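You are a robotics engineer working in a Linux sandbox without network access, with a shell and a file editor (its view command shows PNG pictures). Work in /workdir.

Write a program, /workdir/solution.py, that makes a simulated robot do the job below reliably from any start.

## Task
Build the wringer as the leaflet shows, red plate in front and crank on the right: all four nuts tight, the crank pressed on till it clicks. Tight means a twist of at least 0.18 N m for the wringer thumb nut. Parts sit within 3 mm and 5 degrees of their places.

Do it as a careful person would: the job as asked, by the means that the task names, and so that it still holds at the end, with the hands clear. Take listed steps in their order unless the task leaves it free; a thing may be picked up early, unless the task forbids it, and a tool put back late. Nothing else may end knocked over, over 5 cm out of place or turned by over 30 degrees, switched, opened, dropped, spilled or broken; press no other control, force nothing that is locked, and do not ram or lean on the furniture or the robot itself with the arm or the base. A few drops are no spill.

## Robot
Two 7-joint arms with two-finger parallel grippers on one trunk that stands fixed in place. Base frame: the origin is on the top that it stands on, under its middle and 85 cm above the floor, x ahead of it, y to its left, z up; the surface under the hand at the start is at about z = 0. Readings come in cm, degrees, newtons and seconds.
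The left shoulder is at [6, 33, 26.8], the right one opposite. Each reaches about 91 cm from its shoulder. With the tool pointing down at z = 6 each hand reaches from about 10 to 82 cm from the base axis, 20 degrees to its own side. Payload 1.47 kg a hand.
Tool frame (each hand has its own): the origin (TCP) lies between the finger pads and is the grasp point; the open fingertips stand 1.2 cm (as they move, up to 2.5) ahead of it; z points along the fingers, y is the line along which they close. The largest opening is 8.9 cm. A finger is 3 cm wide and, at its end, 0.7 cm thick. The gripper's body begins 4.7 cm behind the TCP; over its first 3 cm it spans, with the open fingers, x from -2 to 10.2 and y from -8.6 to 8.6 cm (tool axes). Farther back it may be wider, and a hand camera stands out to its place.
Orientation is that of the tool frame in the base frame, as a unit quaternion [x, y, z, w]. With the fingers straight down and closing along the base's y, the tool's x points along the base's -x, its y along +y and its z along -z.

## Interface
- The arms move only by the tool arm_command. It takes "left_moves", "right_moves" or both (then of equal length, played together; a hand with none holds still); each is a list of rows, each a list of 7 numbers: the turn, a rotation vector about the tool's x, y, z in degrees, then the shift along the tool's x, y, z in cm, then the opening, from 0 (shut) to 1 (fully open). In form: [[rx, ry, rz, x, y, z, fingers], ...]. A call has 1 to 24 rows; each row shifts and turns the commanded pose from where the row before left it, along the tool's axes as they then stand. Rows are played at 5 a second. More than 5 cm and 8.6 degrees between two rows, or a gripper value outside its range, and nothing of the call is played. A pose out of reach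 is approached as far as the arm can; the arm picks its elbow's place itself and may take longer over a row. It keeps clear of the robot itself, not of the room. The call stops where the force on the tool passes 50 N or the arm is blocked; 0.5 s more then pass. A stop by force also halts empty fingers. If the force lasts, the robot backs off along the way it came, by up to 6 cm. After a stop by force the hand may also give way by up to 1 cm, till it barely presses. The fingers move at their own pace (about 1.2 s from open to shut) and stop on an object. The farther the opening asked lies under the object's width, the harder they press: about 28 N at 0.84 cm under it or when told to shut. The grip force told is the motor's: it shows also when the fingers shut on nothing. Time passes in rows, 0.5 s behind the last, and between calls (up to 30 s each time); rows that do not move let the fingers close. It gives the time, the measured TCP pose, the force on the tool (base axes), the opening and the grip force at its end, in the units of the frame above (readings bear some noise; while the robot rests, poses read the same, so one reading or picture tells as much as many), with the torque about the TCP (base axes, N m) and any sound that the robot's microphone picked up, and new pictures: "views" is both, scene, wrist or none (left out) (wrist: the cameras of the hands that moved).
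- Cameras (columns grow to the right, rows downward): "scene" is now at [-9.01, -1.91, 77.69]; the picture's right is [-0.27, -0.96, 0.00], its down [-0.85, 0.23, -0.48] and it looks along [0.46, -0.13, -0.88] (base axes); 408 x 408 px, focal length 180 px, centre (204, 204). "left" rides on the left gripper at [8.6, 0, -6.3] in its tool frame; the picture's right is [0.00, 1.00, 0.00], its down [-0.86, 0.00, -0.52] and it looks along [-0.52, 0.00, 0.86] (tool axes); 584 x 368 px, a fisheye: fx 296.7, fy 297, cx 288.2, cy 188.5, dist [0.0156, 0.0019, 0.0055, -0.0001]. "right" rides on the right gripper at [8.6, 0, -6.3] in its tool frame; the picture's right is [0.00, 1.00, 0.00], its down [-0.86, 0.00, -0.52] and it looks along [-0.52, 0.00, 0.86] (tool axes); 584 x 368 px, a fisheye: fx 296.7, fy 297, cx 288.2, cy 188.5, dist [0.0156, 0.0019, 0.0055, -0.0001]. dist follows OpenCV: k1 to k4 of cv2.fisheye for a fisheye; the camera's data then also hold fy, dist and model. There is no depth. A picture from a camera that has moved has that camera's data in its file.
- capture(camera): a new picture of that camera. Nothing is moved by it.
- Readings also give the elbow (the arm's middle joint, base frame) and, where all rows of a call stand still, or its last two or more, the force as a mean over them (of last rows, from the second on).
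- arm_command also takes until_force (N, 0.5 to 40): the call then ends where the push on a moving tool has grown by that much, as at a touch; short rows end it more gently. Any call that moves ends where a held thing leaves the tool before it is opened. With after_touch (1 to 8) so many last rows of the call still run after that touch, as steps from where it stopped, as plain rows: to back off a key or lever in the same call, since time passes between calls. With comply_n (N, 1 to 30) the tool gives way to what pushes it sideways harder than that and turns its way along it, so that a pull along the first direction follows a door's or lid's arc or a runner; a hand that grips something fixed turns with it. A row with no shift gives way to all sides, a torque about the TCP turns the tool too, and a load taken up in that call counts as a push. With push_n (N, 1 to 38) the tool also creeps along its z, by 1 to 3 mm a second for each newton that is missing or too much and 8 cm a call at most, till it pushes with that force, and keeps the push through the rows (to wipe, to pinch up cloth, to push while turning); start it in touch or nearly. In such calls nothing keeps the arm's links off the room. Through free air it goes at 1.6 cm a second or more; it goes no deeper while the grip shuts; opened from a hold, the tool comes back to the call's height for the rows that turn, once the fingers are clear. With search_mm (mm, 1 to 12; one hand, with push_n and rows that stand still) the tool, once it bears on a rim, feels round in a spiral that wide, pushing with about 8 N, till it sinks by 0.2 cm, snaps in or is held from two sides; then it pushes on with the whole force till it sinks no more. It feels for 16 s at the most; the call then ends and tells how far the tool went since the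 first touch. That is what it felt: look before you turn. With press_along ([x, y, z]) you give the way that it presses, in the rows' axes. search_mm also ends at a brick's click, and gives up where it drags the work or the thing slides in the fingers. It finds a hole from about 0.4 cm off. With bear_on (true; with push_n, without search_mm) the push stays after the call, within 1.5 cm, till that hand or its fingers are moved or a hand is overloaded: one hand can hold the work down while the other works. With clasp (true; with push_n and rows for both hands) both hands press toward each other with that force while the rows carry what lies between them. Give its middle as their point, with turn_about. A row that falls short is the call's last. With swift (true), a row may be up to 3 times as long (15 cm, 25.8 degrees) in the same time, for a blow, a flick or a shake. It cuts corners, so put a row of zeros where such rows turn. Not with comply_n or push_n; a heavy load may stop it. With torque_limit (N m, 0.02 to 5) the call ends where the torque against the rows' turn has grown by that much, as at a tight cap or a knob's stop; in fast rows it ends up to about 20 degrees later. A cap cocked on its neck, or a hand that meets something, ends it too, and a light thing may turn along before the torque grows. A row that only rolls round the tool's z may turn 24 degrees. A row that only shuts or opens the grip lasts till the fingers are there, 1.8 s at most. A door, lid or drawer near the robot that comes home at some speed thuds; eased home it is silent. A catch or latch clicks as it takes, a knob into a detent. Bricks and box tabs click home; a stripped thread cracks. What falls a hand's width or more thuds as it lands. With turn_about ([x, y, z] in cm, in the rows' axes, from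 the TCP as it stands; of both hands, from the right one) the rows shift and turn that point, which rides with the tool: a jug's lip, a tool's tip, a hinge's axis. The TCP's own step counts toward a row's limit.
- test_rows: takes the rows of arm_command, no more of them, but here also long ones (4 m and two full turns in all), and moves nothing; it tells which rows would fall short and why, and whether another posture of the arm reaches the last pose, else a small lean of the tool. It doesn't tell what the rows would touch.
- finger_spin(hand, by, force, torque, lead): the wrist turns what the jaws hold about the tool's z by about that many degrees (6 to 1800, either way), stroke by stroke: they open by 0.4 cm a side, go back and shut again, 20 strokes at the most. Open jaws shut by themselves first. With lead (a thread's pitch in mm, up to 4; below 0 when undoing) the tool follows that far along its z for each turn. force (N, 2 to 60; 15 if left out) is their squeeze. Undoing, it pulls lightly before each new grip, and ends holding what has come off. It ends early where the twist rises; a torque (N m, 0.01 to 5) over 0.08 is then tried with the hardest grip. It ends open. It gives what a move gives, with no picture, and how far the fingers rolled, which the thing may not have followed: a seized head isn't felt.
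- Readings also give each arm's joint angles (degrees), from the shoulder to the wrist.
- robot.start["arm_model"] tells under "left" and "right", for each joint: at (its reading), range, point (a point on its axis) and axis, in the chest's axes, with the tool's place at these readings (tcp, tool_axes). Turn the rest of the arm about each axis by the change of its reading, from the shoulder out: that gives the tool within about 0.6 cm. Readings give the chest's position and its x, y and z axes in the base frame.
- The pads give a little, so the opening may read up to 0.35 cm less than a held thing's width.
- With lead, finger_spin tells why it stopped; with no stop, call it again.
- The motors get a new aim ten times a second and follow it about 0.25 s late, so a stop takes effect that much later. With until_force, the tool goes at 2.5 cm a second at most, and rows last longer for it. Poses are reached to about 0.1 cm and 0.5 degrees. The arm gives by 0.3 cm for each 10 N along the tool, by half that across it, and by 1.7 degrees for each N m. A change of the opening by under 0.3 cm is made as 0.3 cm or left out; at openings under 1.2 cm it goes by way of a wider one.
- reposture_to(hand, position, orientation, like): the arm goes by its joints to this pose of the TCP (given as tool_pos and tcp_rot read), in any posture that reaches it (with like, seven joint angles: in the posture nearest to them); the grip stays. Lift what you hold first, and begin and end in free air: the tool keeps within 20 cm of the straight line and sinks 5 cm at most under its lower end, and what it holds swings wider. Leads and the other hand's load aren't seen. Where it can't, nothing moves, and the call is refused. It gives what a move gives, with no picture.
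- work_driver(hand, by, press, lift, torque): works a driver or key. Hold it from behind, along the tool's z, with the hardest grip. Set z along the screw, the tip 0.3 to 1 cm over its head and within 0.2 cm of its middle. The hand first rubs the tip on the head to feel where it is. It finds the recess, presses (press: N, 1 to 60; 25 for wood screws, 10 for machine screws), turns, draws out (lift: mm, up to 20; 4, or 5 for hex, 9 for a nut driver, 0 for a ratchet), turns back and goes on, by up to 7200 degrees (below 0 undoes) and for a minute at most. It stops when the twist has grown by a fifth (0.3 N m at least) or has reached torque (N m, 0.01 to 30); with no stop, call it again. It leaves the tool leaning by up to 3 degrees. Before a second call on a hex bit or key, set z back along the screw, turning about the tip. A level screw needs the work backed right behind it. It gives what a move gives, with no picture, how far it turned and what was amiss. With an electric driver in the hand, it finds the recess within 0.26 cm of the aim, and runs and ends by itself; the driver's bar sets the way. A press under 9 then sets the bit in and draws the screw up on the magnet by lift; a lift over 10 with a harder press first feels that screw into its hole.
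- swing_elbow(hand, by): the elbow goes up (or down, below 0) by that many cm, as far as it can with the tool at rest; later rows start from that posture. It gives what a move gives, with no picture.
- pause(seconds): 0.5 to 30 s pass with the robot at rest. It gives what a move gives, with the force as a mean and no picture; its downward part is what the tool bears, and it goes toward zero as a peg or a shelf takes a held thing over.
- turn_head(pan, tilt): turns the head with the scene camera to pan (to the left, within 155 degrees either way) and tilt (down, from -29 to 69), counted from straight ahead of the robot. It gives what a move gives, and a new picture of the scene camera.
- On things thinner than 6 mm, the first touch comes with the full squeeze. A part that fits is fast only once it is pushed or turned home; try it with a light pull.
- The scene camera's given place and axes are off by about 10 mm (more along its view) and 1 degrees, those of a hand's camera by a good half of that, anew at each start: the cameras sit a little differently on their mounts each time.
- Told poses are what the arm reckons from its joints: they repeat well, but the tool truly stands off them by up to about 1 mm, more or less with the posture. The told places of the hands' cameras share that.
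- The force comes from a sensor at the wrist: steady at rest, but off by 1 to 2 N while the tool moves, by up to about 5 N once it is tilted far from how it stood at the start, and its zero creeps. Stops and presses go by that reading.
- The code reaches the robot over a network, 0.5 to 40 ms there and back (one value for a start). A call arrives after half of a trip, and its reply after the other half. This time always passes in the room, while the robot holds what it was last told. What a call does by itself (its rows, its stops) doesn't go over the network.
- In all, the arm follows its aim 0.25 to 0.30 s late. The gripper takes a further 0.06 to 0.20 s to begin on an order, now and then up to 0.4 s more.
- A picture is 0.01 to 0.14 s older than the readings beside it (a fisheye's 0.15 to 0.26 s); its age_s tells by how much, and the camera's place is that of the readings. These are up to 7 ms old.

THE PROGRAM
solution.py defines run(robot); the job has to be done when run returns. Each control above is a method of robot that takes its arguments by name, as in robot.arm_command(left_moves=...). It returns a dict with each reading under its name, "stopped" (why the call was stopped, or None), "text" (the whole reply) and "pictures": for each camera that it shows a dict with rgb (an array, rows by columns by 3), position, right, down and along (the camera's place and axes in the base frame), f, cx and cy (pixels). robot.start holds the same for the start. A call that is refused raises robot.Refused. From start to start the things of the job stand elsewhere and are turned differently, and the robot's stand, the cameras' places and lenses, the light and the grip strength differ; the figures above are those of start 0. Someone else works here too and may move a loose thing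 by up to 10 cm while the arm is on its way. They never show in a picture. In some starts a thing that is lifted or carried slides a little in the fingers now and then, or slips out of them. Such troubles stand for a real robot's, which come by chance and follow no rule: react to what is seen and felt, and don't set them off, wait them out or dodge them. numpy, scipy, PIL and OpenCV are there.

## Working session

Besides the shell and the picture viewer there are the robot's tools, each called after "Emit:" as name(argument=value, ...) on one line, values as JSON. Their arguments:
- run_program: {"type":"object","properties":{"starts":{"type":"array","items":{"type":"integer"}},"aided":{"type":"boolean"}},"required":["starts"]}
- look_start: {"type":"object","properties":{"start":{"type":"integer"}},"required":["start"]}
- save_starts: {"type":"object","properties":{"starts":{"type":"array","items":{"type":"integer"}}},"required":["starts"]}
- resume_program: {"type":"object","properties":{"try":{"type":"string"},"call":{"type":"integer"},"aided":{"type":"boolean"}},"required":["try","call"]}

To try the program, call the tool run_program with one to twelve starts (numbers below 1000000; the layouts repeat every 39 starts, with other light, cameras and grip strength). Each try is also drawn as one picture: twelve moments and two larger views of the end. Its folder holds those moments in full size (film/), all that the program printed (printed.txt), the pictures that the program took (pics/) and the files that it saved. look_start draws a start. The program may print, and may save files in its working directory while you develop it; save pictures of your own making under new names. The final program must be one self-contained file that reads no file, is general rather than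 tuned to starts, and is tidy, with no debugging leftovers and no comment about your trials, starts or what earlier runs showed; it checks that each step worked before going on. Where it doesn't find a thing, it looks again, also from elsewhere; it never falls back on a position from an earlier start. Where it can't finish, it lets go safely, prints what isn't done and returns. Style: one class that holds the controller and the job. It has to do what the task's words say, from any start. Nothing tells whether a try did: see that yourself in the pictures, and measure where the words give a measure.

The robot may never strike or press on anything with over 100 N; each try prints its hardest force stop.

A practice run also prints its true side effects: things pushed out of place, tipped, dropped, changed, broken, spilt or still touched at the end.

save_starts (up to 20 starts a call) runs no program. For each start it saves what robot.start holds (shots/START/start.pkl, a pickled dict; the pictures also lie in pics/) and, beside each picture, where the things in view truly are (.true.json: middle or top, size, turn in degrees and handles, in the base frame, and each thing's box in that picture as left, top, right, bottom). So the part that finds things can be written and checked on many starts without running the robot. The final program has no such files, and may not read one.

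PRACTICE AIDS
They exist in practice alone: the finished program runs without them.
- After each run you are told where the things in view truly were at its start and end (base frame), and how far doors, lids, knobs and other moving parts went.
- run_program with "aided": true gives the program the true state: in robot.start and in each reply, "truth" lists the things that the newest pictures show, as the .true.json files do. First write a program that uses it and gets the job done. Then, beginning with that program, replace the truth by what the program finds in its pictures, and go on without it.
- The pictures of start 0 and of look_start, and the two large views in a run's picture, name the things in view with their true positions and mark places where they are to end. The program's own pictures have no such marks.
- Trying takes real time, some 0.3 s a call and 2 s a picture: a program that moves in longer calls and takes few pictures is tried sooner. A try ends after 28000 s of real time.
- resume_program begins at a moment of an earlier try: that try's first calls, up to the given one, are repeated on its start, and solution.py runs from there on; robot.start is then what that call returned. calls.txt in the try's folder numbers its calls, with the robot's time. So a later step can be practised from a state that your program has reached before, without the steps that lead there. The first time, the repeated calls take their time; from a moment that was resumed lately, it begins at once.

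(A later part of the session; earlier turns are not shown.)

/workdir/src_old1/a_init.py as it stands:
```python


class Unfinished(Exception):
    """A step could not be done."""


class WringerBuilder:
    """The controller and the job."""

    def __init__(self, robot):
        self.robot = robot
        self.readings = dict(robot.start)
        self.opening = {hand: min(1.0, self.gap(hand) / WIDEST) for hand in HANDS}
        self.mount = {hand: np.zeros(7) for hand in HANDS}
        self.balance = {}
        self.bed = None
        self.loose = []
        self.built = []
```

```bash
cd /workdir; head -n 16 runs/017_start2/log.txt | cut -c1-200; echo; grep -v "in hand\| bed \| found" runs/017_start21/log.txt | cut -c1-170 | tail -n 75
```

```text
left [-1.02  0.72  0.01 -0.61 -0.38  0.81  0.04] 0.11
right [ 0.04  0.31 -0.5  -0.14 -0.53 -0.13  0.06] 0.08
19 parts [32.02 -8.46  0.  ] 202.8760416507721
== 0 pan (0, 0, 2.08) call 59 t 159.6 real 203
 [62|v20] found [ 0.  0. -0.  0. -0. -0.] e0.97 h0.00 t1.00 s1.00 [ 0.06  0.02 -0.  ]
 [70|v20] gripped  right 5.6 [ 0.02  0.01 -0.02]
 [72|v21] in hand [-0.26 -0.    0.05  0.05 -0.28  0.03] e0.93 h0.00 t0.47 s0.65 0.9 [ 0.01 -0.01  0.05] [ 0.31 -0.07 -0.04]
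   [stop] 73 stopped in row 18 (right hand): the held thing left the tool; the commanded pose is now the measured one
Trying again: the pan slipped out of the fingers.
    left [38.58 31.86 20.66] 8.88
    right [ 23.97 -14.76  23.95] 1.2
 [78|v23] hunt  pan [ 26.   -13.76   1.  ] 0
 [81|v24] hunt  pan [ 26.   -13.76   1.  ] 0
 [84|v25] hunt  pan [ 26.   -13.76   1.  ] 0
 [89|v26] hunt  pan [30 20  1] 0
 [92|v27] hunt  pan [30 48  1] 1

 [371|v57] gripped  right 7.6 [ 0.05  0.02 -0.04]
 [380|v59] enter  -0.68 [0.1 2.7 1.3]
 [382|v59] slide  False [0.1 2.7 0. ] [0.  0.1 0. ] 0.32 [-0.3 -0.2  0.1]
 [384|v59] slide  True [-0.3 -0.2  0. ] [0.   0.09 0.  ] 0.03 [ 0.  -0.1  0.1]
 [385|v59] slide  True [ 0.  -0.1  0. ] [0. 0. 0.] -0.06 [ 0.  -0.2  0.2]
 [386|v59] seat  -0.11 [ 0.3 -0.5  2. ]
 [390|v60] placed [-0.   -0.01 -0.04  0.41  0.19 -0.07] e0.98 h1.00 t1.00 s0.88
== 9 spring (-2.6, -11.5, 10.9) call 390 t 724.7 real 857
 [402|v61] gripped  right 1.66 [-0.08 -0.04 -0.07]
 [414|v63] enter  -0.59 [0.2 0.3 0.4]
 [415|v63] slide  False [0.2 0.3 0. ] [0. 0. 0.] 0.52 [-0.4 -0.1  0.7]
 [417|v63] slide  False [-0.4 -0.1  0. ] [0.   0.09 0.  ] 0.52 [-0.2  0.1  0.5]
 [419|v63] slide  False [-0.2  0.1  0. ] [-0.   -0.18  0.  ] 0.52 [-0.3  0.1  0.7]
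 [421|v63] slide  False [-0.3  0.1  0. ] [0.08 0.14 0.  ] 0.52 [-0.6 -0.1  0.8]
 [423|v63] slide  True [-0.6 -0.1  0. ] [-0.16 -0.09  0.  ] -0.02 [-0.1  0.2  0.5]
 [424|v63] slide  True [-0.1  0.2  0. ] [0. 0. 0.] 0.05 [0.1 0.2 0.3]
 [425|v63] seat  0.02 [-0.2  0.3  0.8]
 [429|v64] placed [ 0.   -0.04 -0.2   0.76 -0.54 -0.  ] e0.79 h0.73 t1.00 s0.70
== 10 spring (-2.6, 11.5, 10.9) call 429 t 785.8 real 933
 [443|v65] gripped  left 1.66 [ 0.07 -0.05 -0.  ]
 [452|v67] enter  -0.68 [ 0.   0.3 -0.3]
 [453|v67] slide  True [ 0.   0.3 -0. ] [0. 0. 0.] -0.04 [-0.9  2.6  1.1]
 [455|v67] slide  True [-0.9  2.6  0. ] [-0.03  0.1   0.  ] -0.07 [0.1 0.2 0.1]
 [456|v67] seat  0.11 [-0.3  0.1  0.4]
 [461|v68] placed [ 0.04  0.04 -0.24 -0.69  0.87  0.  ] e0.73 h0.73 t1.00 s0.68
== 11 spring (2.6, -11.5, 10.9) call 461 t 840.0 real 1005
 [474|v69] gripped  right 1.66 [ 0.04 -0.01 -0.05]
 [486|v71] enter  -0.66 [ 0.  -0.3  0.2]
 [487|v71] slide  False [ 0.  -0.3  0. ] [0. 0. 0.] 0.44 [-0.3 -0.1  1. ]
 [489|v71] slide  False [-0.3 -0.1  0. ] [0.   0.09 0.  ] 0.44 [-0.2 -2.9  0.9]
 [491|v71] slide  False [-0.2 -2.9  0. ] [-0.01 -0.1   0.  ] 0.44 [-0.5 -0.3  0.5]
 [493|v71] slide  False [-0.5 -0.3  0. ] [0.08 0.04 0.  ] 0.44 [-0.5 -0.1  0.7]
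 [495|v71] slide  False [-0.5 -0.1  0. ] [-0.16 -0.09  0.  ] 0.42 [ 0.  -0.4  0.9]
 [497|v71] slide  False [ 0.  -0.4  0. ] [0.   0.09 0.  ] 0.42 [-0.2 -0.4  0.7]
 [499|v71] slide  True [-0.2 -0.4  0. ] [ 0.16 -0.09  0.  ] 0.02 [-0.1 -0.1  0.2]
 [500|v71] slide  True [-0.1 -0.1  0. ] [0. 0. 0.] 0.03 [-0.1  0.3  0.1]
 [501|v71] seat  -0.07 [-0.4  0.2  0.7]
 [505|v72] placed [ 0.06 -0.01 -0.03  1.44 -0.01  0.  ] e0.73 h0.45 t1.00 s0.88
== 12 spring (2.6, 11.5, 10.9) call 505 t 908.1 real 1111
 [519|v73] gripped  left 1.66 [ 0.04 -0.01  0.09]
 [532|v75] enter  0.33 [0.3 0.5 0.5]
 [539|v76] enter  0.36 [0.  0.1 0.5]
   [stop] 540 stopped in row 3 (left hand): it sank and bears again, or is held from two sides; the commanded pose is now the measured one
 [540|v76] searched  [0.05 0.32 3.44] -1.26  0.0, 0.0], [0.0, 1.0, 0.0], [0.0, 0.0, 1.0]]
head pan, tilt: [-15.3, 60.2]
stopped in row 3 (left hand): it sank and bears again, or is held from two sides; the commanded pose is now the measured one
 [541|v76] slide  False [-0.3 -0.5  0. ] [0. 0. 0.] 0.94 [-0.2  0.1  0.8]
 [543|v76] slide  False [-0.2  0.1  0. ] [0.   0.09 0.  ] 0.96 [-0.4 -0.7  0.7]
 [545|v76] slide  False [-0.4 -0.7  0. ] [-0.   -0.18  0.  ] 0.74 [0.  0.5 0.2]
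 [547|v76] slide  True [0.  0.5 0. ] [0.08 0.14 0.  ] 0.17 [-0.8 -2.5  0.6]
 [549|v76] slide  False [-0.8 -2.5  0. ] [-0.03 -0.09  0.  ] 0.83 [-0.1 -0.1  0.1]
 [551|v76] slide  True [-0.1 -0.1  0. ] [0.   0.09 0.  ] 0.07 [-0.9 -1.2  1.9]
 [552|v76] seat  0.42 [-0.5 -0.6  0.8]
 [557|v77] placed [ 0.05  0.02 -0.14 -1.5   1.06  0.  ] e0.75 h0.64 t1.00 s0.87
== 13 bridge (0, 0, 13.1) call 557 t 983.5 real 1250
 [568|v78] gripped  left 2.81 [ 0.    0.03 -0.05]
Trying again: the left hand met something on its way.
    left [ 38.98 -21.79  23.86] 2.81
    right [ 40.72 -33.3   32.15] 2.84
 [588|v82] hunt  bridge [36.48 15.96  1.  ] 1
 [599|v83] gripped  left 2.81 [-0.03  0.01  0.07]
Trying again: the left hand met something on its way.
    left [ 38.97 -21.78  23.92] 2.81
    right [ 40.73 -33.4   32.14] 2.84
 [620|v87] hunt  bridge [36.5  15.95  1.  ] 1
 [628|v88] gripped  left 2.81 [ 0.03 -0.02 -0.  ]
Trying again: the left hand met something on its way.
    left [ 38.95 -21.8   23.93] 2.81
    right [ 40.72 -33.34  32.05] 2.84
 [649|v92] hunt  bridge [36.54 15.99  1.  ] 1
 [660|v93] gripped  left 2.81 [-0.1  -0.04 -0.06]
Trying again: the left hand met something on its way.
    left [ 38.94 -21.58  23.82] 2.81
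    right [ 40.73 -33.34  32.22] 2.84
unfinished the bridge could not be put in place
```

View /workdir/runs/017_start2/film.png

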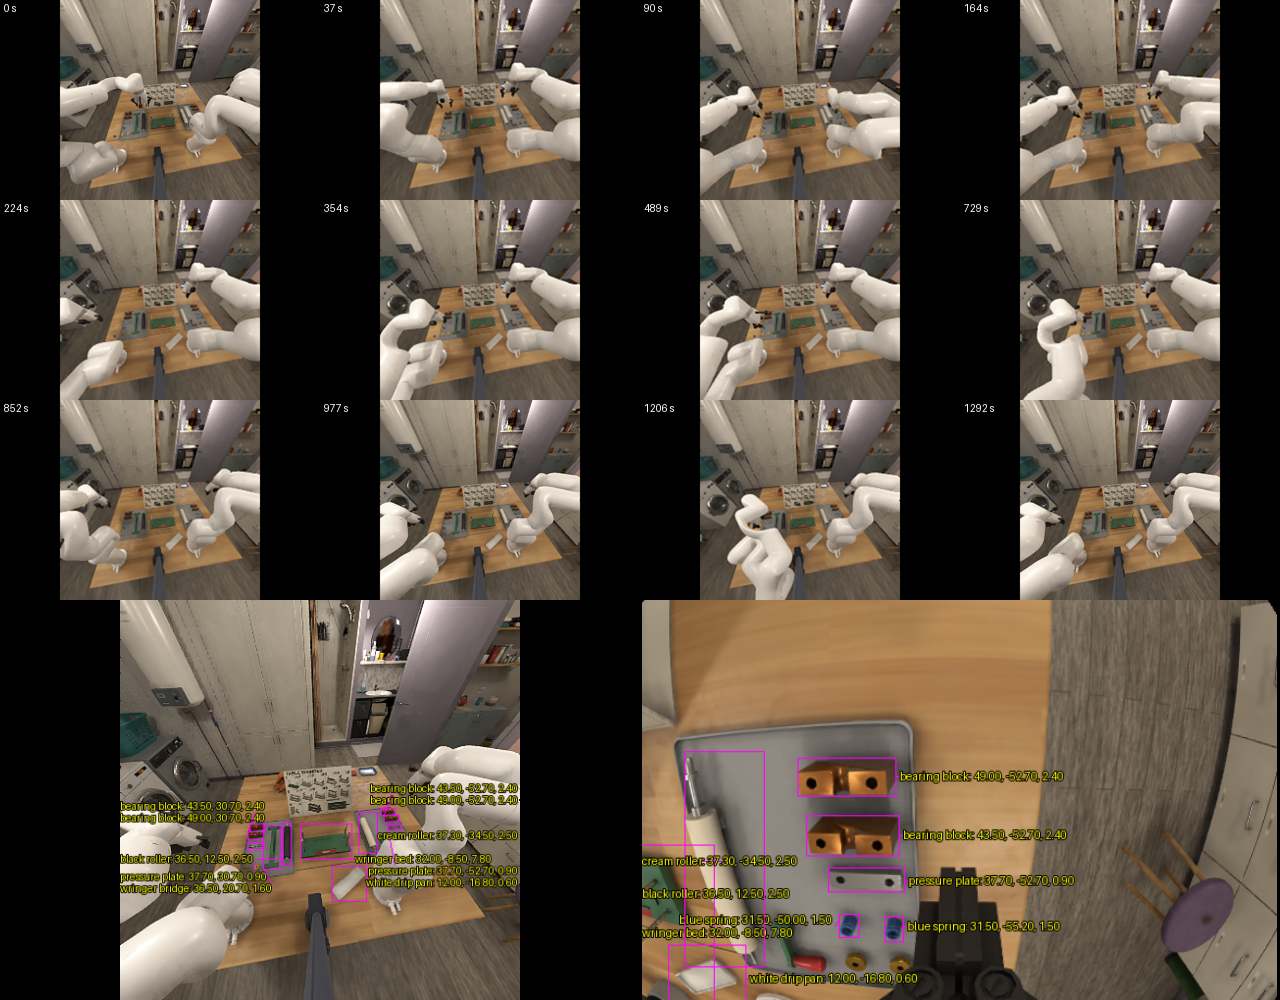

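```bash
cd /workdir && ls && wc -l src/*.py *.py && cat src/a_head.py src/a_init.py
```

```text
ba1.py
base.py
col.py
d_left.npy
d_right.npy
dbg.py
dev.py
e1.py
e2.py
e3.py
e4.py
geo.py
m1.py
m2.py
meas.py
mk.py
pics
runs
shots
show.py
solution.py
src
src_old1
start0
sv.py
t1.py
t2.py
t3.py
t4.py
t5.py
t6.py
t7.py
tab.py
v
x1.py
x2.py
x3.py
   154 src/a_head.py
    16 src/a_init.py
   255 src/b_vision.py
   111 src/c_search.py
   188 src/d_motion.py
   350 src/e_job.py
    33 ba1.py
    49 base.py
    32 col.py
    34 dbg.py
    28 dev.py
    27 e1.py
    34 e2.py
    30 e3.py
    28 e4.py
    47 geo.py
    11 m1.py
     8 m2.py
    22 meas.py
     6 mk.py
    13 show.py
  1129 solution.py
    13 sv.py
    17 t1.py
    25 t2.py
    47 t3.py
     9 t4.py
    30 t5.py
     8 t6.py
    12 t7.py
    17 tab.py
    11 x1.py
    21 x2.py
    33 x3.py
  2848 total
"""Builds the table wringer with two arms. Lengths are in cm, angles in degrees, forces in N."""
from functools import cache
from types import SimpleNamespace

import cv2
import numpy as np
from scipy.ndimage import gaussian_filter1d, maximum_filter
from scipy.optimize import least_squares
from scipy.spatial.transform import Rotation

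X, Y, Z = np.eye(3)
HANDS = ("left", "right")
SIDE = {"left": 1, "right": -1}
OTHER = {"left": "right", "right": "left"}


def frame(at=(0, 0, 0), x=0, y=0, z=0):
    """A pose: turned about x, then y, then z, and put at a point."""
    pose = np.eye(4)
    pose[:3, :3] = Rotation.from_euler("xyz", [x, y, z], degrees=True).as_matrix()
    pose[:3, 3] = at
    return pose


def tool_at(at, yaw, lean=0):
    """A tool pose with the fingers down. At yaw 180 the camera is on the far side; a lean lifts it."""
    return frame(at, y=180 + lean, z=yaw)


def inverse(pose):
    return np.linalg.inv(pose)


def shifted(pose, by):
    return frame(by) @ pose


def carried(pose, points):
    return np.asarray(points, float) @ pose[:3, :3].T + pose[:3, 3]


def turn(rotvec):
    return Rotation.from_rotvec(rotvec, degrees=True).as_matrix()


def rotvec_of(pose):
    return Rotation.from_matrix(pose[:3, :3]).as_rotvec(degrees=True)


def yaw_of(pose):
    """How far a pose's y axis is turned about the vertical, from -30 to 330."""
    return (np.degrees(np.arctan2(-pose[0, 1], pose[1, 1])) + 30) % 360 - 30


def apart(a, b):
    """The level distance between two poses."""
    return np.linalg.norm(a[:2, 3] - b[:2, 3])


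def ramp(value, low, high):
    return np.clip((value - low) / (high - low), 0, 1)


def box(at, size, tint=None):
    """A solid of a shape. Only solids with a tint are looked for in pictures."""
    return SimpleNamespace(round=False, pose=frame(at), half=np.array(size) / 2, tint=tint)


def rod(at, radius, length, tint=None, along_y=False, taper=0.0):
    return SimpleNamespace(round=True, pose=frame(at, x=90 * along_y), tint=tint, taper=taper,
                           half=np.array([radius, radius, length / 2]))


def shape(solids, holes=(), bore=0.455, rest=np.eye(4)):
    """Solids, the holes in their top, and the pose in which they lie on a floor."""
    return SimpleNamespace(solids=solids, holes=np.array(holes, float).reshape(-1, 3), bore=bore, rest=rest)


def roller(tint, drive):
    solids = [rod((0, 0, 0), 1.89, 18.7, tint, True), rod((0, 0, 0), 0.82, 20.72, "metal", True),
              rod((0, -drive / 2, 0), 0.44, 25.55 + drive, "metal", True)]
    collar = [rod((0, -13.65, 0), 0.77, 0.5, "metal", True)]
    return shape(solids + collar * (drive > 0), rest=frame((0, 0, 2.11)))


# Every part is described as it sits in the finished wringer: x to the back, y to the left, z up.
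POST_X, POST_Y, POST_TOP = 2.6, 11.5, 15.6
POSTS = [(x, y) for x in (-POST_X, POST_X) for y in (-POST_Y, POST_Y)]
SHAPES = {
    "bed": shape([box((0, 0, 1.03), (10.94, 26.94, 1.86), "green"), box((-4.45, 0, 2), (1.42, 11.05, 0.08), "red")]
                 + [rod((x, y, 7.95), 0.4, 11.9) for x, y in POSTS]
                 + [rod((x, y, 14.7), 0.4, 1.56, "metal") for x, y in POSTS]
                 + [rod((x, y, 15.62), 0.3, 0.02, "metal") for x, y in POSTS]),
    "pan": shape([box((0, 0, 1.1), (5.62, 18.02, 0.1), "white"), box((0, 0, 0.5), (5.3, 17.7, 1.0))]),
    "block": shape([box((0, 0, 1.96), (7.55, 1.97, 3.92), "copper")], [(-2.6, 0, 3.92), (2.6, 0, 3.92)]),
    "black roller": roller("black", 0),
    "cream roller": roller("cream", 2.7),
    "plate": shape([box((0, 0, 0.5), (7.55, 2, 1), "steel")], [(-2.6, 0, 1), (2.6, 0, 1)]),
    "spring": shape([rod((0, 0, 1.15), 0.79, 1.97, "blue")], [(0, 0, 2.14)], 0.47),
    "bridge": shape([box((0, y, 0.4), (7.55, 2.15, 0.8), "green") for y in (-POST_Y, POST_Y)]
                    + [box((0, 0, 0.38), (2.75, 21, 0.76), "green"), box((0, 0, 1.5), (1.35, 8.9, 1.76), "green")],
                    [(x, y, 0.8) for x, y in POSTS]),
    "nut": shape([rod((0, 0, 0.99), 1.3, 0.83, "brass"), rod((0, 0, 0.3), 0.7, 0.6)], [(0, 0, 1.41)], 0.38),
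    "crank": shape([rod((0, -1.03, 0), 1.05, 2.06, "green", True), box((-3, -0.38, 0), (4.4, 0.76, 1.22), "green"),
                    rod((-5.9, -0.38, 0), 1.0, 0.76, "green", True),
                    rod((-5.9, -2.87, 0), 0.88, 4.2, "red", True, 0.2)], rest=frame((0, 0, 1.12))),
    "stub": shape([rod((0, 0.25, 0), 0.77, 0.5, "metal", True), rod((0, -0.68, 0), 0.48, 1.36, "metal", True),
                   rod((0, -1.55, 0), 0.38, 0.1, "metal", True), rod((0, 1, 0), 0.44, 1, None, True)]),
    "hole": shape([], [(0, 0, 0)]),
    "nut hole": shape([], [(0, 0, 0)], 0.38),
}
TRAY_FLOOR = 0.4
SCATTER = np.r_[np.zeros((1, 6)), np.random.default_rng(0).normal(size=(2999, 6))]

WIDEST = 8.88
CAMERA = np.array([8.6, 0, -6.3])
SAFE_HEIGHT = 24.0
SURVEY = [(180, 15, 36), (135, 0, 28), (90, 0, 28), (90, 22, 23), (180, -15, 28), (180, 15, 23),
          (225, 0, 26), (270, 15, 24), (270, 0, 29)]
NEAREST, FARTHEST = 13.0, 62.0
HOME = np.array([40.0, 33.0, 32.0])
HOME_JOINTS = [0, -32, 0, 135, 0, 66, 0]


def grip(width, spare, tip, along=0.0, lean=0.0):
    """How a part is held: its width there, the extra opening, and where the fingertips are on it."""
    return SimpleNamespace(width=width, spare=spare, tip=tip, along=along, lean=lean)


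GRIPS = {
    "pan": grip(5.6, 1.2, 0.55, 1.0),
    "block": grip(7.6, 1.0, 2.5),
    "black roller": grip(3.78, 1.2, -1.3, 1.5),
    "cream roller": grip(3.78, 1.2, -1.3, 1.5),
    "plate": grip(7.6, 0.8, 0.25),
    "spring": grip(1.65, 1.2, 0.6),
    "bridge": grip(2.8, 1.2, 0.2, 3.0),
    "nut": grip(2.6, 1.2, 0.6),
    "crank": grip(2.17, 1.2, -0.65, 2.7),
}
LONG_PARTS = ("pan", "black roller", "cream roller", "bridge")
ROUND_PARTS = ("spring", "nut")
CROSSWISE = [POSTS[i] for i in (0, 3, 1, 2)]
STEPS = ([("pan", (0, 0, 2.08))]
         + [("block", (0, y, 2.05)) for y in (POST_Y, -POST_Y)] + [("black roller", (0, 0, 5.45))]
         + [("block", (0, y, 5.98)) for y in (POST_Y, -POST_Y)] + [("cream roller", (0, 0, 9.37))]
         + [("plate", (0, y, 9.9)) for y in (POST_Y, -POST_Y)]
         + [("spring", (x, y, 10.9)) for x, y in POSTS] + [("bridge", (0, 0, 13.1))]
         + [("nut", (x, y, 13.88)) for x, y in CROSSWISE] + [("crank", (0, -13.9, 9.33))])
SHOULDER, THREAD_START = 13.8, 14.7
LOWEST_HELD_BLOCK = 7.0
PITCH_MM, TWIST, NUT_YAW = 1.25, 0.28, 225
STUB_LENGTH = 1.6
NUDGES = [np.zeros(3)] + [turn(angle * Z) @ X for angle in (90, 270, 30, 210, 150, 330)]


class WringerBuilder:
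    """The controller and the job. A step that goes wrong raises RuntimeError and is tried again."""

    def __init__(self, robot):
        self.robot = robot
        self.readings = dict(robot.start)
        self.opening = {hand: min(1.0, self.gap(hand) / WIDEST) for hand in HANDS}
        self.mount = {hand: np.zeros(7) for hand in HANDS}
        self.balance = {}
        self.bed = None
        self.loose = []
        self.built = []
        self.held = None
        self.last_seen = None
```

```bash
cd /workdir && cat src/b_vision.py src/c_search.py
```

```text
    # ---------------------------------------------------------------- pictures

    def make_view(self, hand, picture, tool, gap):
        told = frame(picture["position"])
        axes = np.array([picture["right"], picture["down"], picture["along"]], float).T
        told[:3, :3] = Rotation.from_matrix(axes).as_matrix()
        view = SimpleNamespace(
            hand=hand, told=told, tool=tool, fingers=self.finger_solids(tool, gap), tints={},
            focal=np.array([picture["f"], picture["fy"]]), centre=np.array([picture["cx"], picture["cy"]]),
            lens=np.array(picture["dist"]), raw=np.asarray(picture["rgb"], np.float32))
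        if hand not in self.balance:
            self.balance[hand] = self.grey_balance(view.raw)
        view.image = view.raw * self.balance[hand]
        view.size = np.array(view.raw.shape[1::-1])
        self.mount_view(view, self.mount[hand])
        return view

    @staticmethod
    def mount_view(view, mount):
        """Corrects the told camera pose by a turn and a shift on its mount and a lift."""
        view.axes = view.told[:3, :3] @ turn(mount[:3])
        view.eye = carried(view.told, mount[3:6]) + mount[6] * Z

    @staticmethod
    def grey_balance(image):
        """Channel gains that make the commonest dull colour beside the wood (the tray) grey."""
        rgb = cv2.blur(image, (7, 7)).reshape(-1, 3) + 5
        rgb = rgb[(rgb.min(1) > 50) & (rgb.max(1) < 240)]
        chroma = np.log(rgb[:, :2] / rgb[:, 1:])

        def commonest(values):
            counts, us, vs = np.histogram2d(*values.T, bins=80, range=[[-0.8, 0.8]] * 2)
            i, j = np.unravel_index(cv2.GaussianBlur(counts, (0, 0), 1).argmax(), counts.shape)
            return np.array([us[i], vs[j]]) + 0.01

        first = commonest(chroma)
        apart = np.abs(chroma - first).sum(1) > 0.3
        second = commonest(chroma[apart & (chroma[:, 0] > -0.2)])
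        a, b = min(first, second, key=lambda c: np.abs(c).sum())
        gains = np.exp([-a, 0, b])
        return (gains / gains.mean()).astype(np.float32)

    @staticmethod
    def project(view, points):
        q = (np.asarray(points, float) - view.eye) @ view.axes
        off = np.hypot(q[..., 0], q[..., 1]) + 1e-12
        angle = np.arctan2(off, q[..., 2])
        bent = angle * np.polyval([*view.lens[::-1], 1], angle ** 2)
        return q[..., :2] * (bent / off)[..., None] * view.focal + view.centre

    @staticmethod
    def in_picture(view, pixels, margin=3):
        return ((pixels >= margin) & (pixels <= view.size - 1 - margin)).all(-1)

    @staticmethod
    def sample(image, pixels):
        pixels = pixels.astype(np.float32)
        return cv2.remap(image, pixels[..., 0], pixels[..., 1], cv2.INTER_LINEAR, borderMode=cv2.BORDER_REPLICATE)

    @staticmethod
    def tint_map(view, tint):
        """How much each pixel looks like a material, from 0 to 1."""
        if tint not in view.tints:
            rgb = cv2.GaussianBlur(view.image, (0, 0), 1.0) + 5
            a, b = np.log(rgb[..., 0] / rgb[..., 1]), np.log(rgb[..., 1] / rgb[..., 2])
            level = rgb.mean(2)
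            light = np.log(level / np.median(level[view.size[1] // 4:, view.size[0] // 4:-view.size[0] // 4]))
            dull = ramp(np.abs(a) + np.abs(b), 0.4, 0.25)
            glare = ramp(view.raw.max(2), 235, 252)
            view.tints[tint] = {
                "green": lambda: ramp(a, -0.08, -0.2) * ramp(b, -0.1, 0.02),
                "blue": lambda: ramp(b, -0.15, -0.3),
                "red": lambda: ramp(a - b, 0.15, 0.35) * ramp(a, 0.25, 0.4),
                "copper": lambda: np.maximum(ramp(a, 0.2, 0.33) * ramp(b, 0.25, 0.4), glare * ramp(b, 0.15, 0.3)),
                "brass": lambda: np.maximum(ramp(b - a, 0.25, 0.4) * ramp(a, -0.1, 0), glare),
                "steel": lambda: np.maximum(dull, glare),
                "black": lambda: dull * ramp(light, -0.15, -0.8),
                "white": lambda: dull * ramp(light, 0.1, 0.35),
                "cream": lambda: dull * ramp(light, 0.1, 0.35),
            }[tint]().astype(np.float32)
        return view.tints[tint]

    # ---------------------------------------------------------------- shapes in pictures

    @staticmethod
    def tip_reach(gap):
        """How far the fingertips stand ahead of the TCP at this opening."""
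        return 2.53 - 0.024 * (gap - 1.7) ** 2

    def finger_solids(self, tool, gap):
        tip = self.tip_reach(gap)
        pieces = ((3.0, 0.7, 0.0, 1.2), (3.0, 1.4, 1.2, 3.6), (2.8, 2.6, 3.6, 4.8), (2.0, 4.2, 4.8, 8.0))
        return [(tool, box((0, side * (gap + thick) / 2, tip - (near + far) / 2), (width, thick, far - near)))
                for side in (-1, 1) for width, thick, near, far in pieces]

    @staticmethod
    def solids_of(things):
        return [(thing.pose, solid) for thing in things for solid in SHAPES[thing.name].solids]

    @staticmethod
    def hidden(eye, points, solids, grow):
        """Which of the points lie behind or within the solids, each grown by a margin."""
        out = np.zeros(len(points), bool)
        for pose, solid in solids:
            local = inverse(pose @ solid.pose)
            start, half = carried(local, eye), np.maximum(solid.half + grow, 1e-3)
            way = carried(local, points) - start
            way[np.abs(way) < 1e-9] = 1e-9
            ends = np.stack([(-half - start) / way, (half - start) / way])
            enter, leave = ends.min(0), ends.max(0)
            if solid.round:
                square = (way[:, :2] ** 2).sum(1)
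                middle = -(way[:, :2] @ start[:2]) / square
                room = middle ** 2 - (start[:2] @ start[:2] - half[0] ** 2) / square
                chord = np.where(room > 0, np.sqrt(np.abs(room)), -1e9)
                enter[:, 0], leave[:, 0] = middle - chord, middle + chord
            out |= np.maximum(enter.max(1), 0) < np.minimum(leave.min(1), 1)
        return out

    @staticmethod
    def outline(name, eye, step):
        """Points along a shape's edges as seen from the eye (its own frame), their directions, and
        a label: the number of the solid, or -1 on a hole's rim."""
        points, tangents, labels = [], [], []

        def line(pose, a, b, label):
            count = max(2, int(np.linalg.norm(b - a) / step))
            points.append(carried(pose, a + np.outer((np.arange(count) + 0.5) / count, b - a)))
            tangents.append(np.tile(pose[:3, :3] @ (b - a) / np.linalg.norm(b - a), (count, 1)))
            labels.append(np.full(count, label))

        def ring(pose, height, radius, label):
            angle = np.linspace(0, 2 * np.pi, max(16, int(7 * radius / step)), endpoint=False)
            spokes = np.outer(np.cos(angle), X) + np.outer(np.sin(angle), Y)
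            points.append(carried(pose, radius * spokes + height * Z))
            tangents.append(np.cross(Z, spokes) @ pose[:3, :3].T)
            labels.append(np.full(len(angle), label))

        part = SHAPES[name]
        for label, solid in enumerate(part.solids):
            half = solid.half
            if solid.tint and solid.round:
                seen_from = carried(inverse(solid.pose), eye)
                graze = np.arccos(min(1, half[0] / np.hypot(*seen_from[:2])))
                low, high = half[0] - solid.taper, half[0] + solid.taper
                for angle in np.arctan2(seen_from[1], seen_from[0]) + np.array([-graze, graze]):
                    spoke = np.cos(angle) * X + np.sin(angle) * Y
                    line(solid.pose, low * spoke - half[2] * Z, high * spoke + half[2] * Z, label)
                ring(solid.pose, -half[2], low, label)
                ring(solid.pose, half[2], high, label)
            elif solid.tint:
                for axis in np.flatnonzero(half > 0.2):
                    for u, v in ((-1, -1), (-1, 1), (1, -1), (1, 1)):
                        corner = half * np.roll([1, u, v], axis)
                        line(solid.pose, corner * np.roll([-1, 1, 1], axis), corner, label)
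        for hole in part.holes:
            ring(frame(hole), 0, part.bore, -1)
        return np.concatenate(points), np.concatenate(tangents), np.concatenate(labels)

    def visible_outline(self, view, name, pose, around):
        eye = carried(inverse(pose), view.eye)
        step = 3.5 * np.linalg.norm(eye) / view.focal[0]
        local, tangents, labels = self.outline(name, eye, step)
        points = carried(pose, local)
        own = [(pose, solid) for solid in SHAPES[name].solids]
        facing = ~self.hidden(view.eye, points, own, -0.03)
        keep = facing & self.in_picture(view, self.project(view, points))
        keep &= ~self.hidden(view.eye, points, view.fingers, 0.12)
        keep &= ~self.hidden(view.eye, points, self.solids_of(around), -0.03)
        return local[keep], tangents[keep], labels[keep], keep.sum() / max(1, facing.sum())

    def edge_profiles(self, view, pixels, along, is_hole, reach):
        """The contrast across each outline point, at half-pixel offsets. Changes of hue count more
        than changes of light, and a hole's rim has to be dark inside."""
        across = along[:, ::-1] * [-1, 1]
        offsets = np.arange(-reach - 3, reach + 3.1, 0.5)
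        grid = pixels[:, None] + offsets[:, None] * across[:, None]
        colours = sum(self.sample(view.image, grid + s * along[:, None]) for s in (-1.1, 0, 1.1)) / 3
        slope = gaussian_filter1d(colours, 1.6, axis=1, order=1) * 2
        base = gaussian_filter1d(colours, 3, axis=1) + 10
        base /= np.linalg.norm(base, axis=2, keepdims=True)
        light = (slope * base).sum(2)
        hue = (slope ** 2).sum(2) - light ** 2
        contrast = np.where(is_hole[:, None], np.maximum(light, 0), np.sqrt(light ** 2 + 4 * np.abs(hue)))
        contrast /= np.linalg.norm(colours, axis=2).mean(1, keepdims=True) + 40
        left, middle, right = contrast[:, 4:-6], contrast[:, 5:-5], contrast[:, 6:-4]
        peak = (middle >= left) & (middle > right)
        where = offsets[5:-5] + 0.25 * (right - left) / np.maximum(2 * middle - left - right, 1e-9) * peak
        return where, middle * peak

    def fit(self, view, name, start, spread, around=(), axes=np.eye(3), pivot=None):
        """Moves a shape from a start pose till its outline lies on the picture's edges. The spread
        tells how far it may shift along and turn about the given axes."""
        pivot = start[:3, 3] if pivot is None else pivot
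        spread = np.array(spread, float)

        def moved(change):
            pose = start.copy()
            spin = turn(axes @ change[3:])
            pose[:3, :3] = spin @ start[:3, :3]
            pose[:3, 3] = pivot + spin @ (start[:3, 3] - pivot) + axes @ change[:3]
            return pose

        change = np.zeros(6)
        found = SimpleNamespace(name=name, pose=start, change=change, edges=0.0, holes=0.0, tint=0.0, seen=0.0)
        for scatter in (1.0, 0.5, 0, 0):
            pose = moved(change)
            local, tangents, labels, share = self.visible_outline(view, name, pose, around)
            if len(local) < 8:
                return found
            pixels = self.project(view, carried(pose, local))
            along = self.project(view, carried(pose, local + 0.01 * tangents)) - pixels
            along /= np.linalg.norm(along, axis=1, keepdims=True) + 1e-12
            across = along[:, ::-1] * [-1, 1]
            slopes = np.stack([((self.project(view, carried(moved(change + 0.01 * e), local)) - pixels)
                                * across).sum(1) / 0.01 for e in np.eye(6)], 1)
            trials = SCATTER[:1 + int(scatter * 2999)] * spread * scatter
            offsets = trials @ slopes.T
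            reach = min(np.ceil(np.percentile(np.abs(offsets), 98)), 25) + 3
            where, strength = self.edge_profiles(view, pixels, along, labels < 0, reach)
            rows, worth = np.arange(len(local)), np.where(labels < 0, 4, 1)
            support = gaussian_filter1d(np.sqrt(ramp(strength, 0.012, 0.15)), 2.5, axis=1, mode="constant") * 6
            columns = np.clip(np.round(2 * offsets).astype(int) + where.shape[1] // 2, 0, where.shape[1] - 1)
            step = trials[(support[rows, columns] @ worth - (((change + trials) / spread) ** 2).sum(1)).argmax()]
            for trust in (1.6, 1.1, 0.8, 0.6, 0.6):
                miss = where - (slopes @ step)[:, None]
                best = (np.sqrt(strength) * np.exp(-0.25 * (miss / trust) ** 2)).argmax(1)
                miss, sharp = miss[rows, best], strength[rows, best]
                weight = ramp(sharp, 0.01, 0.06) * worth / (1 + (miss / trust) ** 2) ** 2
                normal = slopes.T @ (slopes * weight[:, None]) + np.diag(spread ** -2)
                step = step + np.linalg.solve(normal, slopes.T @ (weight * miss) - (change + step) / spread ** 2)
            change = change + step
        met = (np.abs(miss) < 1.2) * ramp(sharp, 0.012, 0.03)
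        groups = 2 * labels + (np.abs(tangents[:, 1]) > 0.9)
        found.pose, found.change, found.seen = moved(change), change, share
        found.edges = np.average(met, weights=(groups[:, None] == groups).sum(1) ** -0.6)
        found.holes = met[labels < 0].mean() if (labels < 0).any() else 0.0
        found.tint = self.tint_share(view, name, found.pose, around)
        found.debug = (pixels, across, miss + 0 * sharp, sharp, labels, local)
        return found

    def tint_share(self, view, name, pose, around):
        """The share of a shape's picture that has the colour it should have (of its worst colour)."""
        spots = np.stack(np.meshgrid(*[np.linspace(-0.65, 0.65, 4)] * 3), -1).reshape(-1, 3)
        values = {}
        for solid in SHAPES[name].solids:
            if solid.tint not in (None, "metal"):
                points = carried(pose @ solid.pose, spots * solid.half)
                pixels = self.project(view, points)
                keep = self.in_picture(view, pixels)
                keep &= ~self.hidden(view.eye, points, view.fingers + self.solids_of(around), 0.05)
                if keep.any():
                    seen = self.sample(self.tint_map(view, solid.tint), pixels[keep][None])[0]
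                    values.setdefault(solid.tint, []).extend(seen)
        return min((np.mean(v) for v in values.values()), default=0.0)

    # ---------------------------------------------------------------- finding things

    def flat_map(self, view, image, centre, height, span, step):
        """A picture laid out flat at a height around a centre, where it is seen, and its points."""
        ticks = np.arange(-span, span + step / 2, step)
        points = np.stack(np.broadcast_arrays(centre[0] + ticks[:, None], centre[1] + ticks, height), -1)
        pixels = self.project(view, points)
        return self.sample(image, pixels), self.in_picture(view, pixels), points

    def dark_spots(self, view, centre, height, span):
        """The points at a height that are darker than all around them, as a hole is."""
        light, seen, points = self.flat_map(view, np.log(view.image.max(2) + 10), centre, height, span, 0.1)
        light = cv2.GaussianBlur(light, (0, 0), 1.2)
        rim = np.zeros((17, 17), np.uint8)
        cv2.circle(rim, (8, 8), 7, 1)
        depth = (cv2.erode(light, rim) - light) * seen
        peaks = (depth > 0.12) & (depth == maximum_filter(depth, 11))
        return points[peaks][np.argsort(-depth[peaks])][:60]

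    def guess_by_holes(self, view, name, centre, span):
        holes = SHAPES[name].holes
        spots = self.dark_spots(view, centre, TRAY_FLOOR + holes[0, 2], span + 3) - holes[0, 2] * Z
        if len(holes) == 1:
            return [frame(spot) for spot in spots]
        return [frame((a + b) / 2, z=np.degrees(np.arctan2(b[1] - a[1], b[0] - a[0])))
                for i, a in enumerate(spots) for b in spots[:i] if abs(np.linalg.norm(a - b) - 2 * POST_X) < 0.45]

    def guess_by_colour(self, view, name, centre, span):
        """The poses at which a shape's plan matches the colours of the picture best."""
        part, step = SHAPES[name], 0.3
        lying = frame(TRAY_FLOOR * Z) @ part.rest
        solids = [s for s in part.solids if s.tint not in (None, "metal")]
        height = (lying @ solids[0].pose)[2, 3]
        size = int((np.abs(carried(lying, self.shape_points(name))[:, :2]).max() + 3) / step)
        ticks = np.arange(-size, size + 1) * step
        plan = np.stack(np.broadcast_arrays(ticks[:, None], ticks, -1.0), -1).reshape(-1, 3)
        layers = []
        for tint in sorted({s.tint for s in solids}):
            inner, outer = (self.hidden(1e4 * Z, plan, [(lying, s) for s in solids if s.tint == tint], grow)
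                            .reshape(len(ticks), -1).astype(np.float32) for grow in (0, 1.2))
            colour, seen, points = self.flat_map(view, self.tint_map(view, tint), centre, height,
                                                 span + size * step, step)
            layers.append((colour * seen, inner / inner.sum() - 0.6 * (outer - inner) / (outer - inner).sum()))
        yaws = np.arange(0, 360, 5.0) if size * step > 5 else np.zeros(1)
        scores = np.array([np.mean([cv2.matchTemplate(colour.astype(np.float32), cv2.warpAffine(
            kernel, cv2.getRotationMatrix2D((size, size), yaw, 1), kernel.shape), cv2.TM_CCORR)
            for colour, kernel in layers], 0) for yaw in yaws])
        best = scores.max(0)
        peaks = np.argwhere((best > 0.25) & (best == maximum_filter(best, 7)))
        guesses = []
        for i, j in sorted(peaks, key=lambda p: -best[tuple(p)])[:8]:
            x, y, _ = points[i + size, j + size]
            yaw = yaws[scores[:, i, j].argmax()]
            guesses += [frame((x, y, 0), z=yaw + flip) @ lying for flip in (0, 180)[:1 + (name == "cream roller")]]
        return guesses

    def floor_under(self, view, name, pose):
        """The height of what a thing lies on: the grey of a tray around it, or the table's wood."""
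        if name == "bed":
            return 0.0
        points = carried(pose, self.shape_points(name))
        outward = points[:, :2] - points[:, :2].mean(0)
        outward /= np.linalg.norm(outward, axis=1, keepdims=True) + 1e-9
        ring = np.c_[points[:, :2] + 1.2 * outward, np.zeros(len(points))]
        open_floor = ~self.hidden(view.eye, ring, [(pose, s) for s in SHAPES[name].solids] + view.fingers, 0.3)
        colour = self.sample(view.image, self.project(view, ring)[None])[0][open_floor] + 5
        wood = np.log(colour[:, 0] / colour[:, 2]) > 0.3
        return 0.0 if wood.sum() > 0.7 * len(wood) else TRAY_FLOOR

    def fit_lying(self, view, name, guess, spread, around=()):
        pose = guess.copy()
        for _ in range(2):
            pose[2, 3] = self.floor_under(view, name, pose) + SHAPES[name].rest[2, 3]
            found = self.fit(view, name, pose, [spread, spread, 0.01, 0.1, 0.1, 2], around)
            if found.edges < 0.3:
                break
            pose, spread = found.pose.copy(), 0.25
        return found

    @staticmethod
    def convincing(found, seen=0.7, edges=0.68):
        holes = found.holes > 0.5 or found.name not in ("block", "plate", "nut")
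        return found.seen >= seen and found.edges > edges and found.tint > 0.4 and holes

    def search(self, view, name, centre, span):
        """All things of a kind that lie within a span of the centre, the clearest first."""
        if name in ("block", "plate", "nut"):
            guesses, spread = self.guess_by_holes(view, name, centre, span), 0.15
        else:
            guesses, spread = self.guess_by_colour(view, name, centre, span), 0.3 if name == "spring" else 0.8
        fits = [self.fit_lying(view, name, pose, spread) for pose in guesses
                if NEAREST < pose[0, 3] < FARTHEST and self.tint_share(view, name, pose, ()) > 0.3]
        things = []
        for found in sorted(filter(self.convincing, fits), key=lambda f: -f.edges):
            if all(apart(found.pose, other.pose) > 1.5 for other in things):
                things.append(found)
        return things

    @staticmethod
    @cache
    def shape_points(name):
        """Points spread through a shape's solids."""
        points = []
        for solid in SHAPES[name].solids:
            grid = np.stack(np.meshgrid(*[np.linspace(-h, h, 2 + int(h / 0.35)) for h in solid.half]), -1)
            grid = grid.reshape(-1, 3)
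            if solid.round:
                grid[:, :2] /= np.maximum(1, np.hypot(*grid[:, :2].T) / solid.half[0])[:, None]
            points.append(carried(solid.pose, grid))
        return np.concatenate(points)
```

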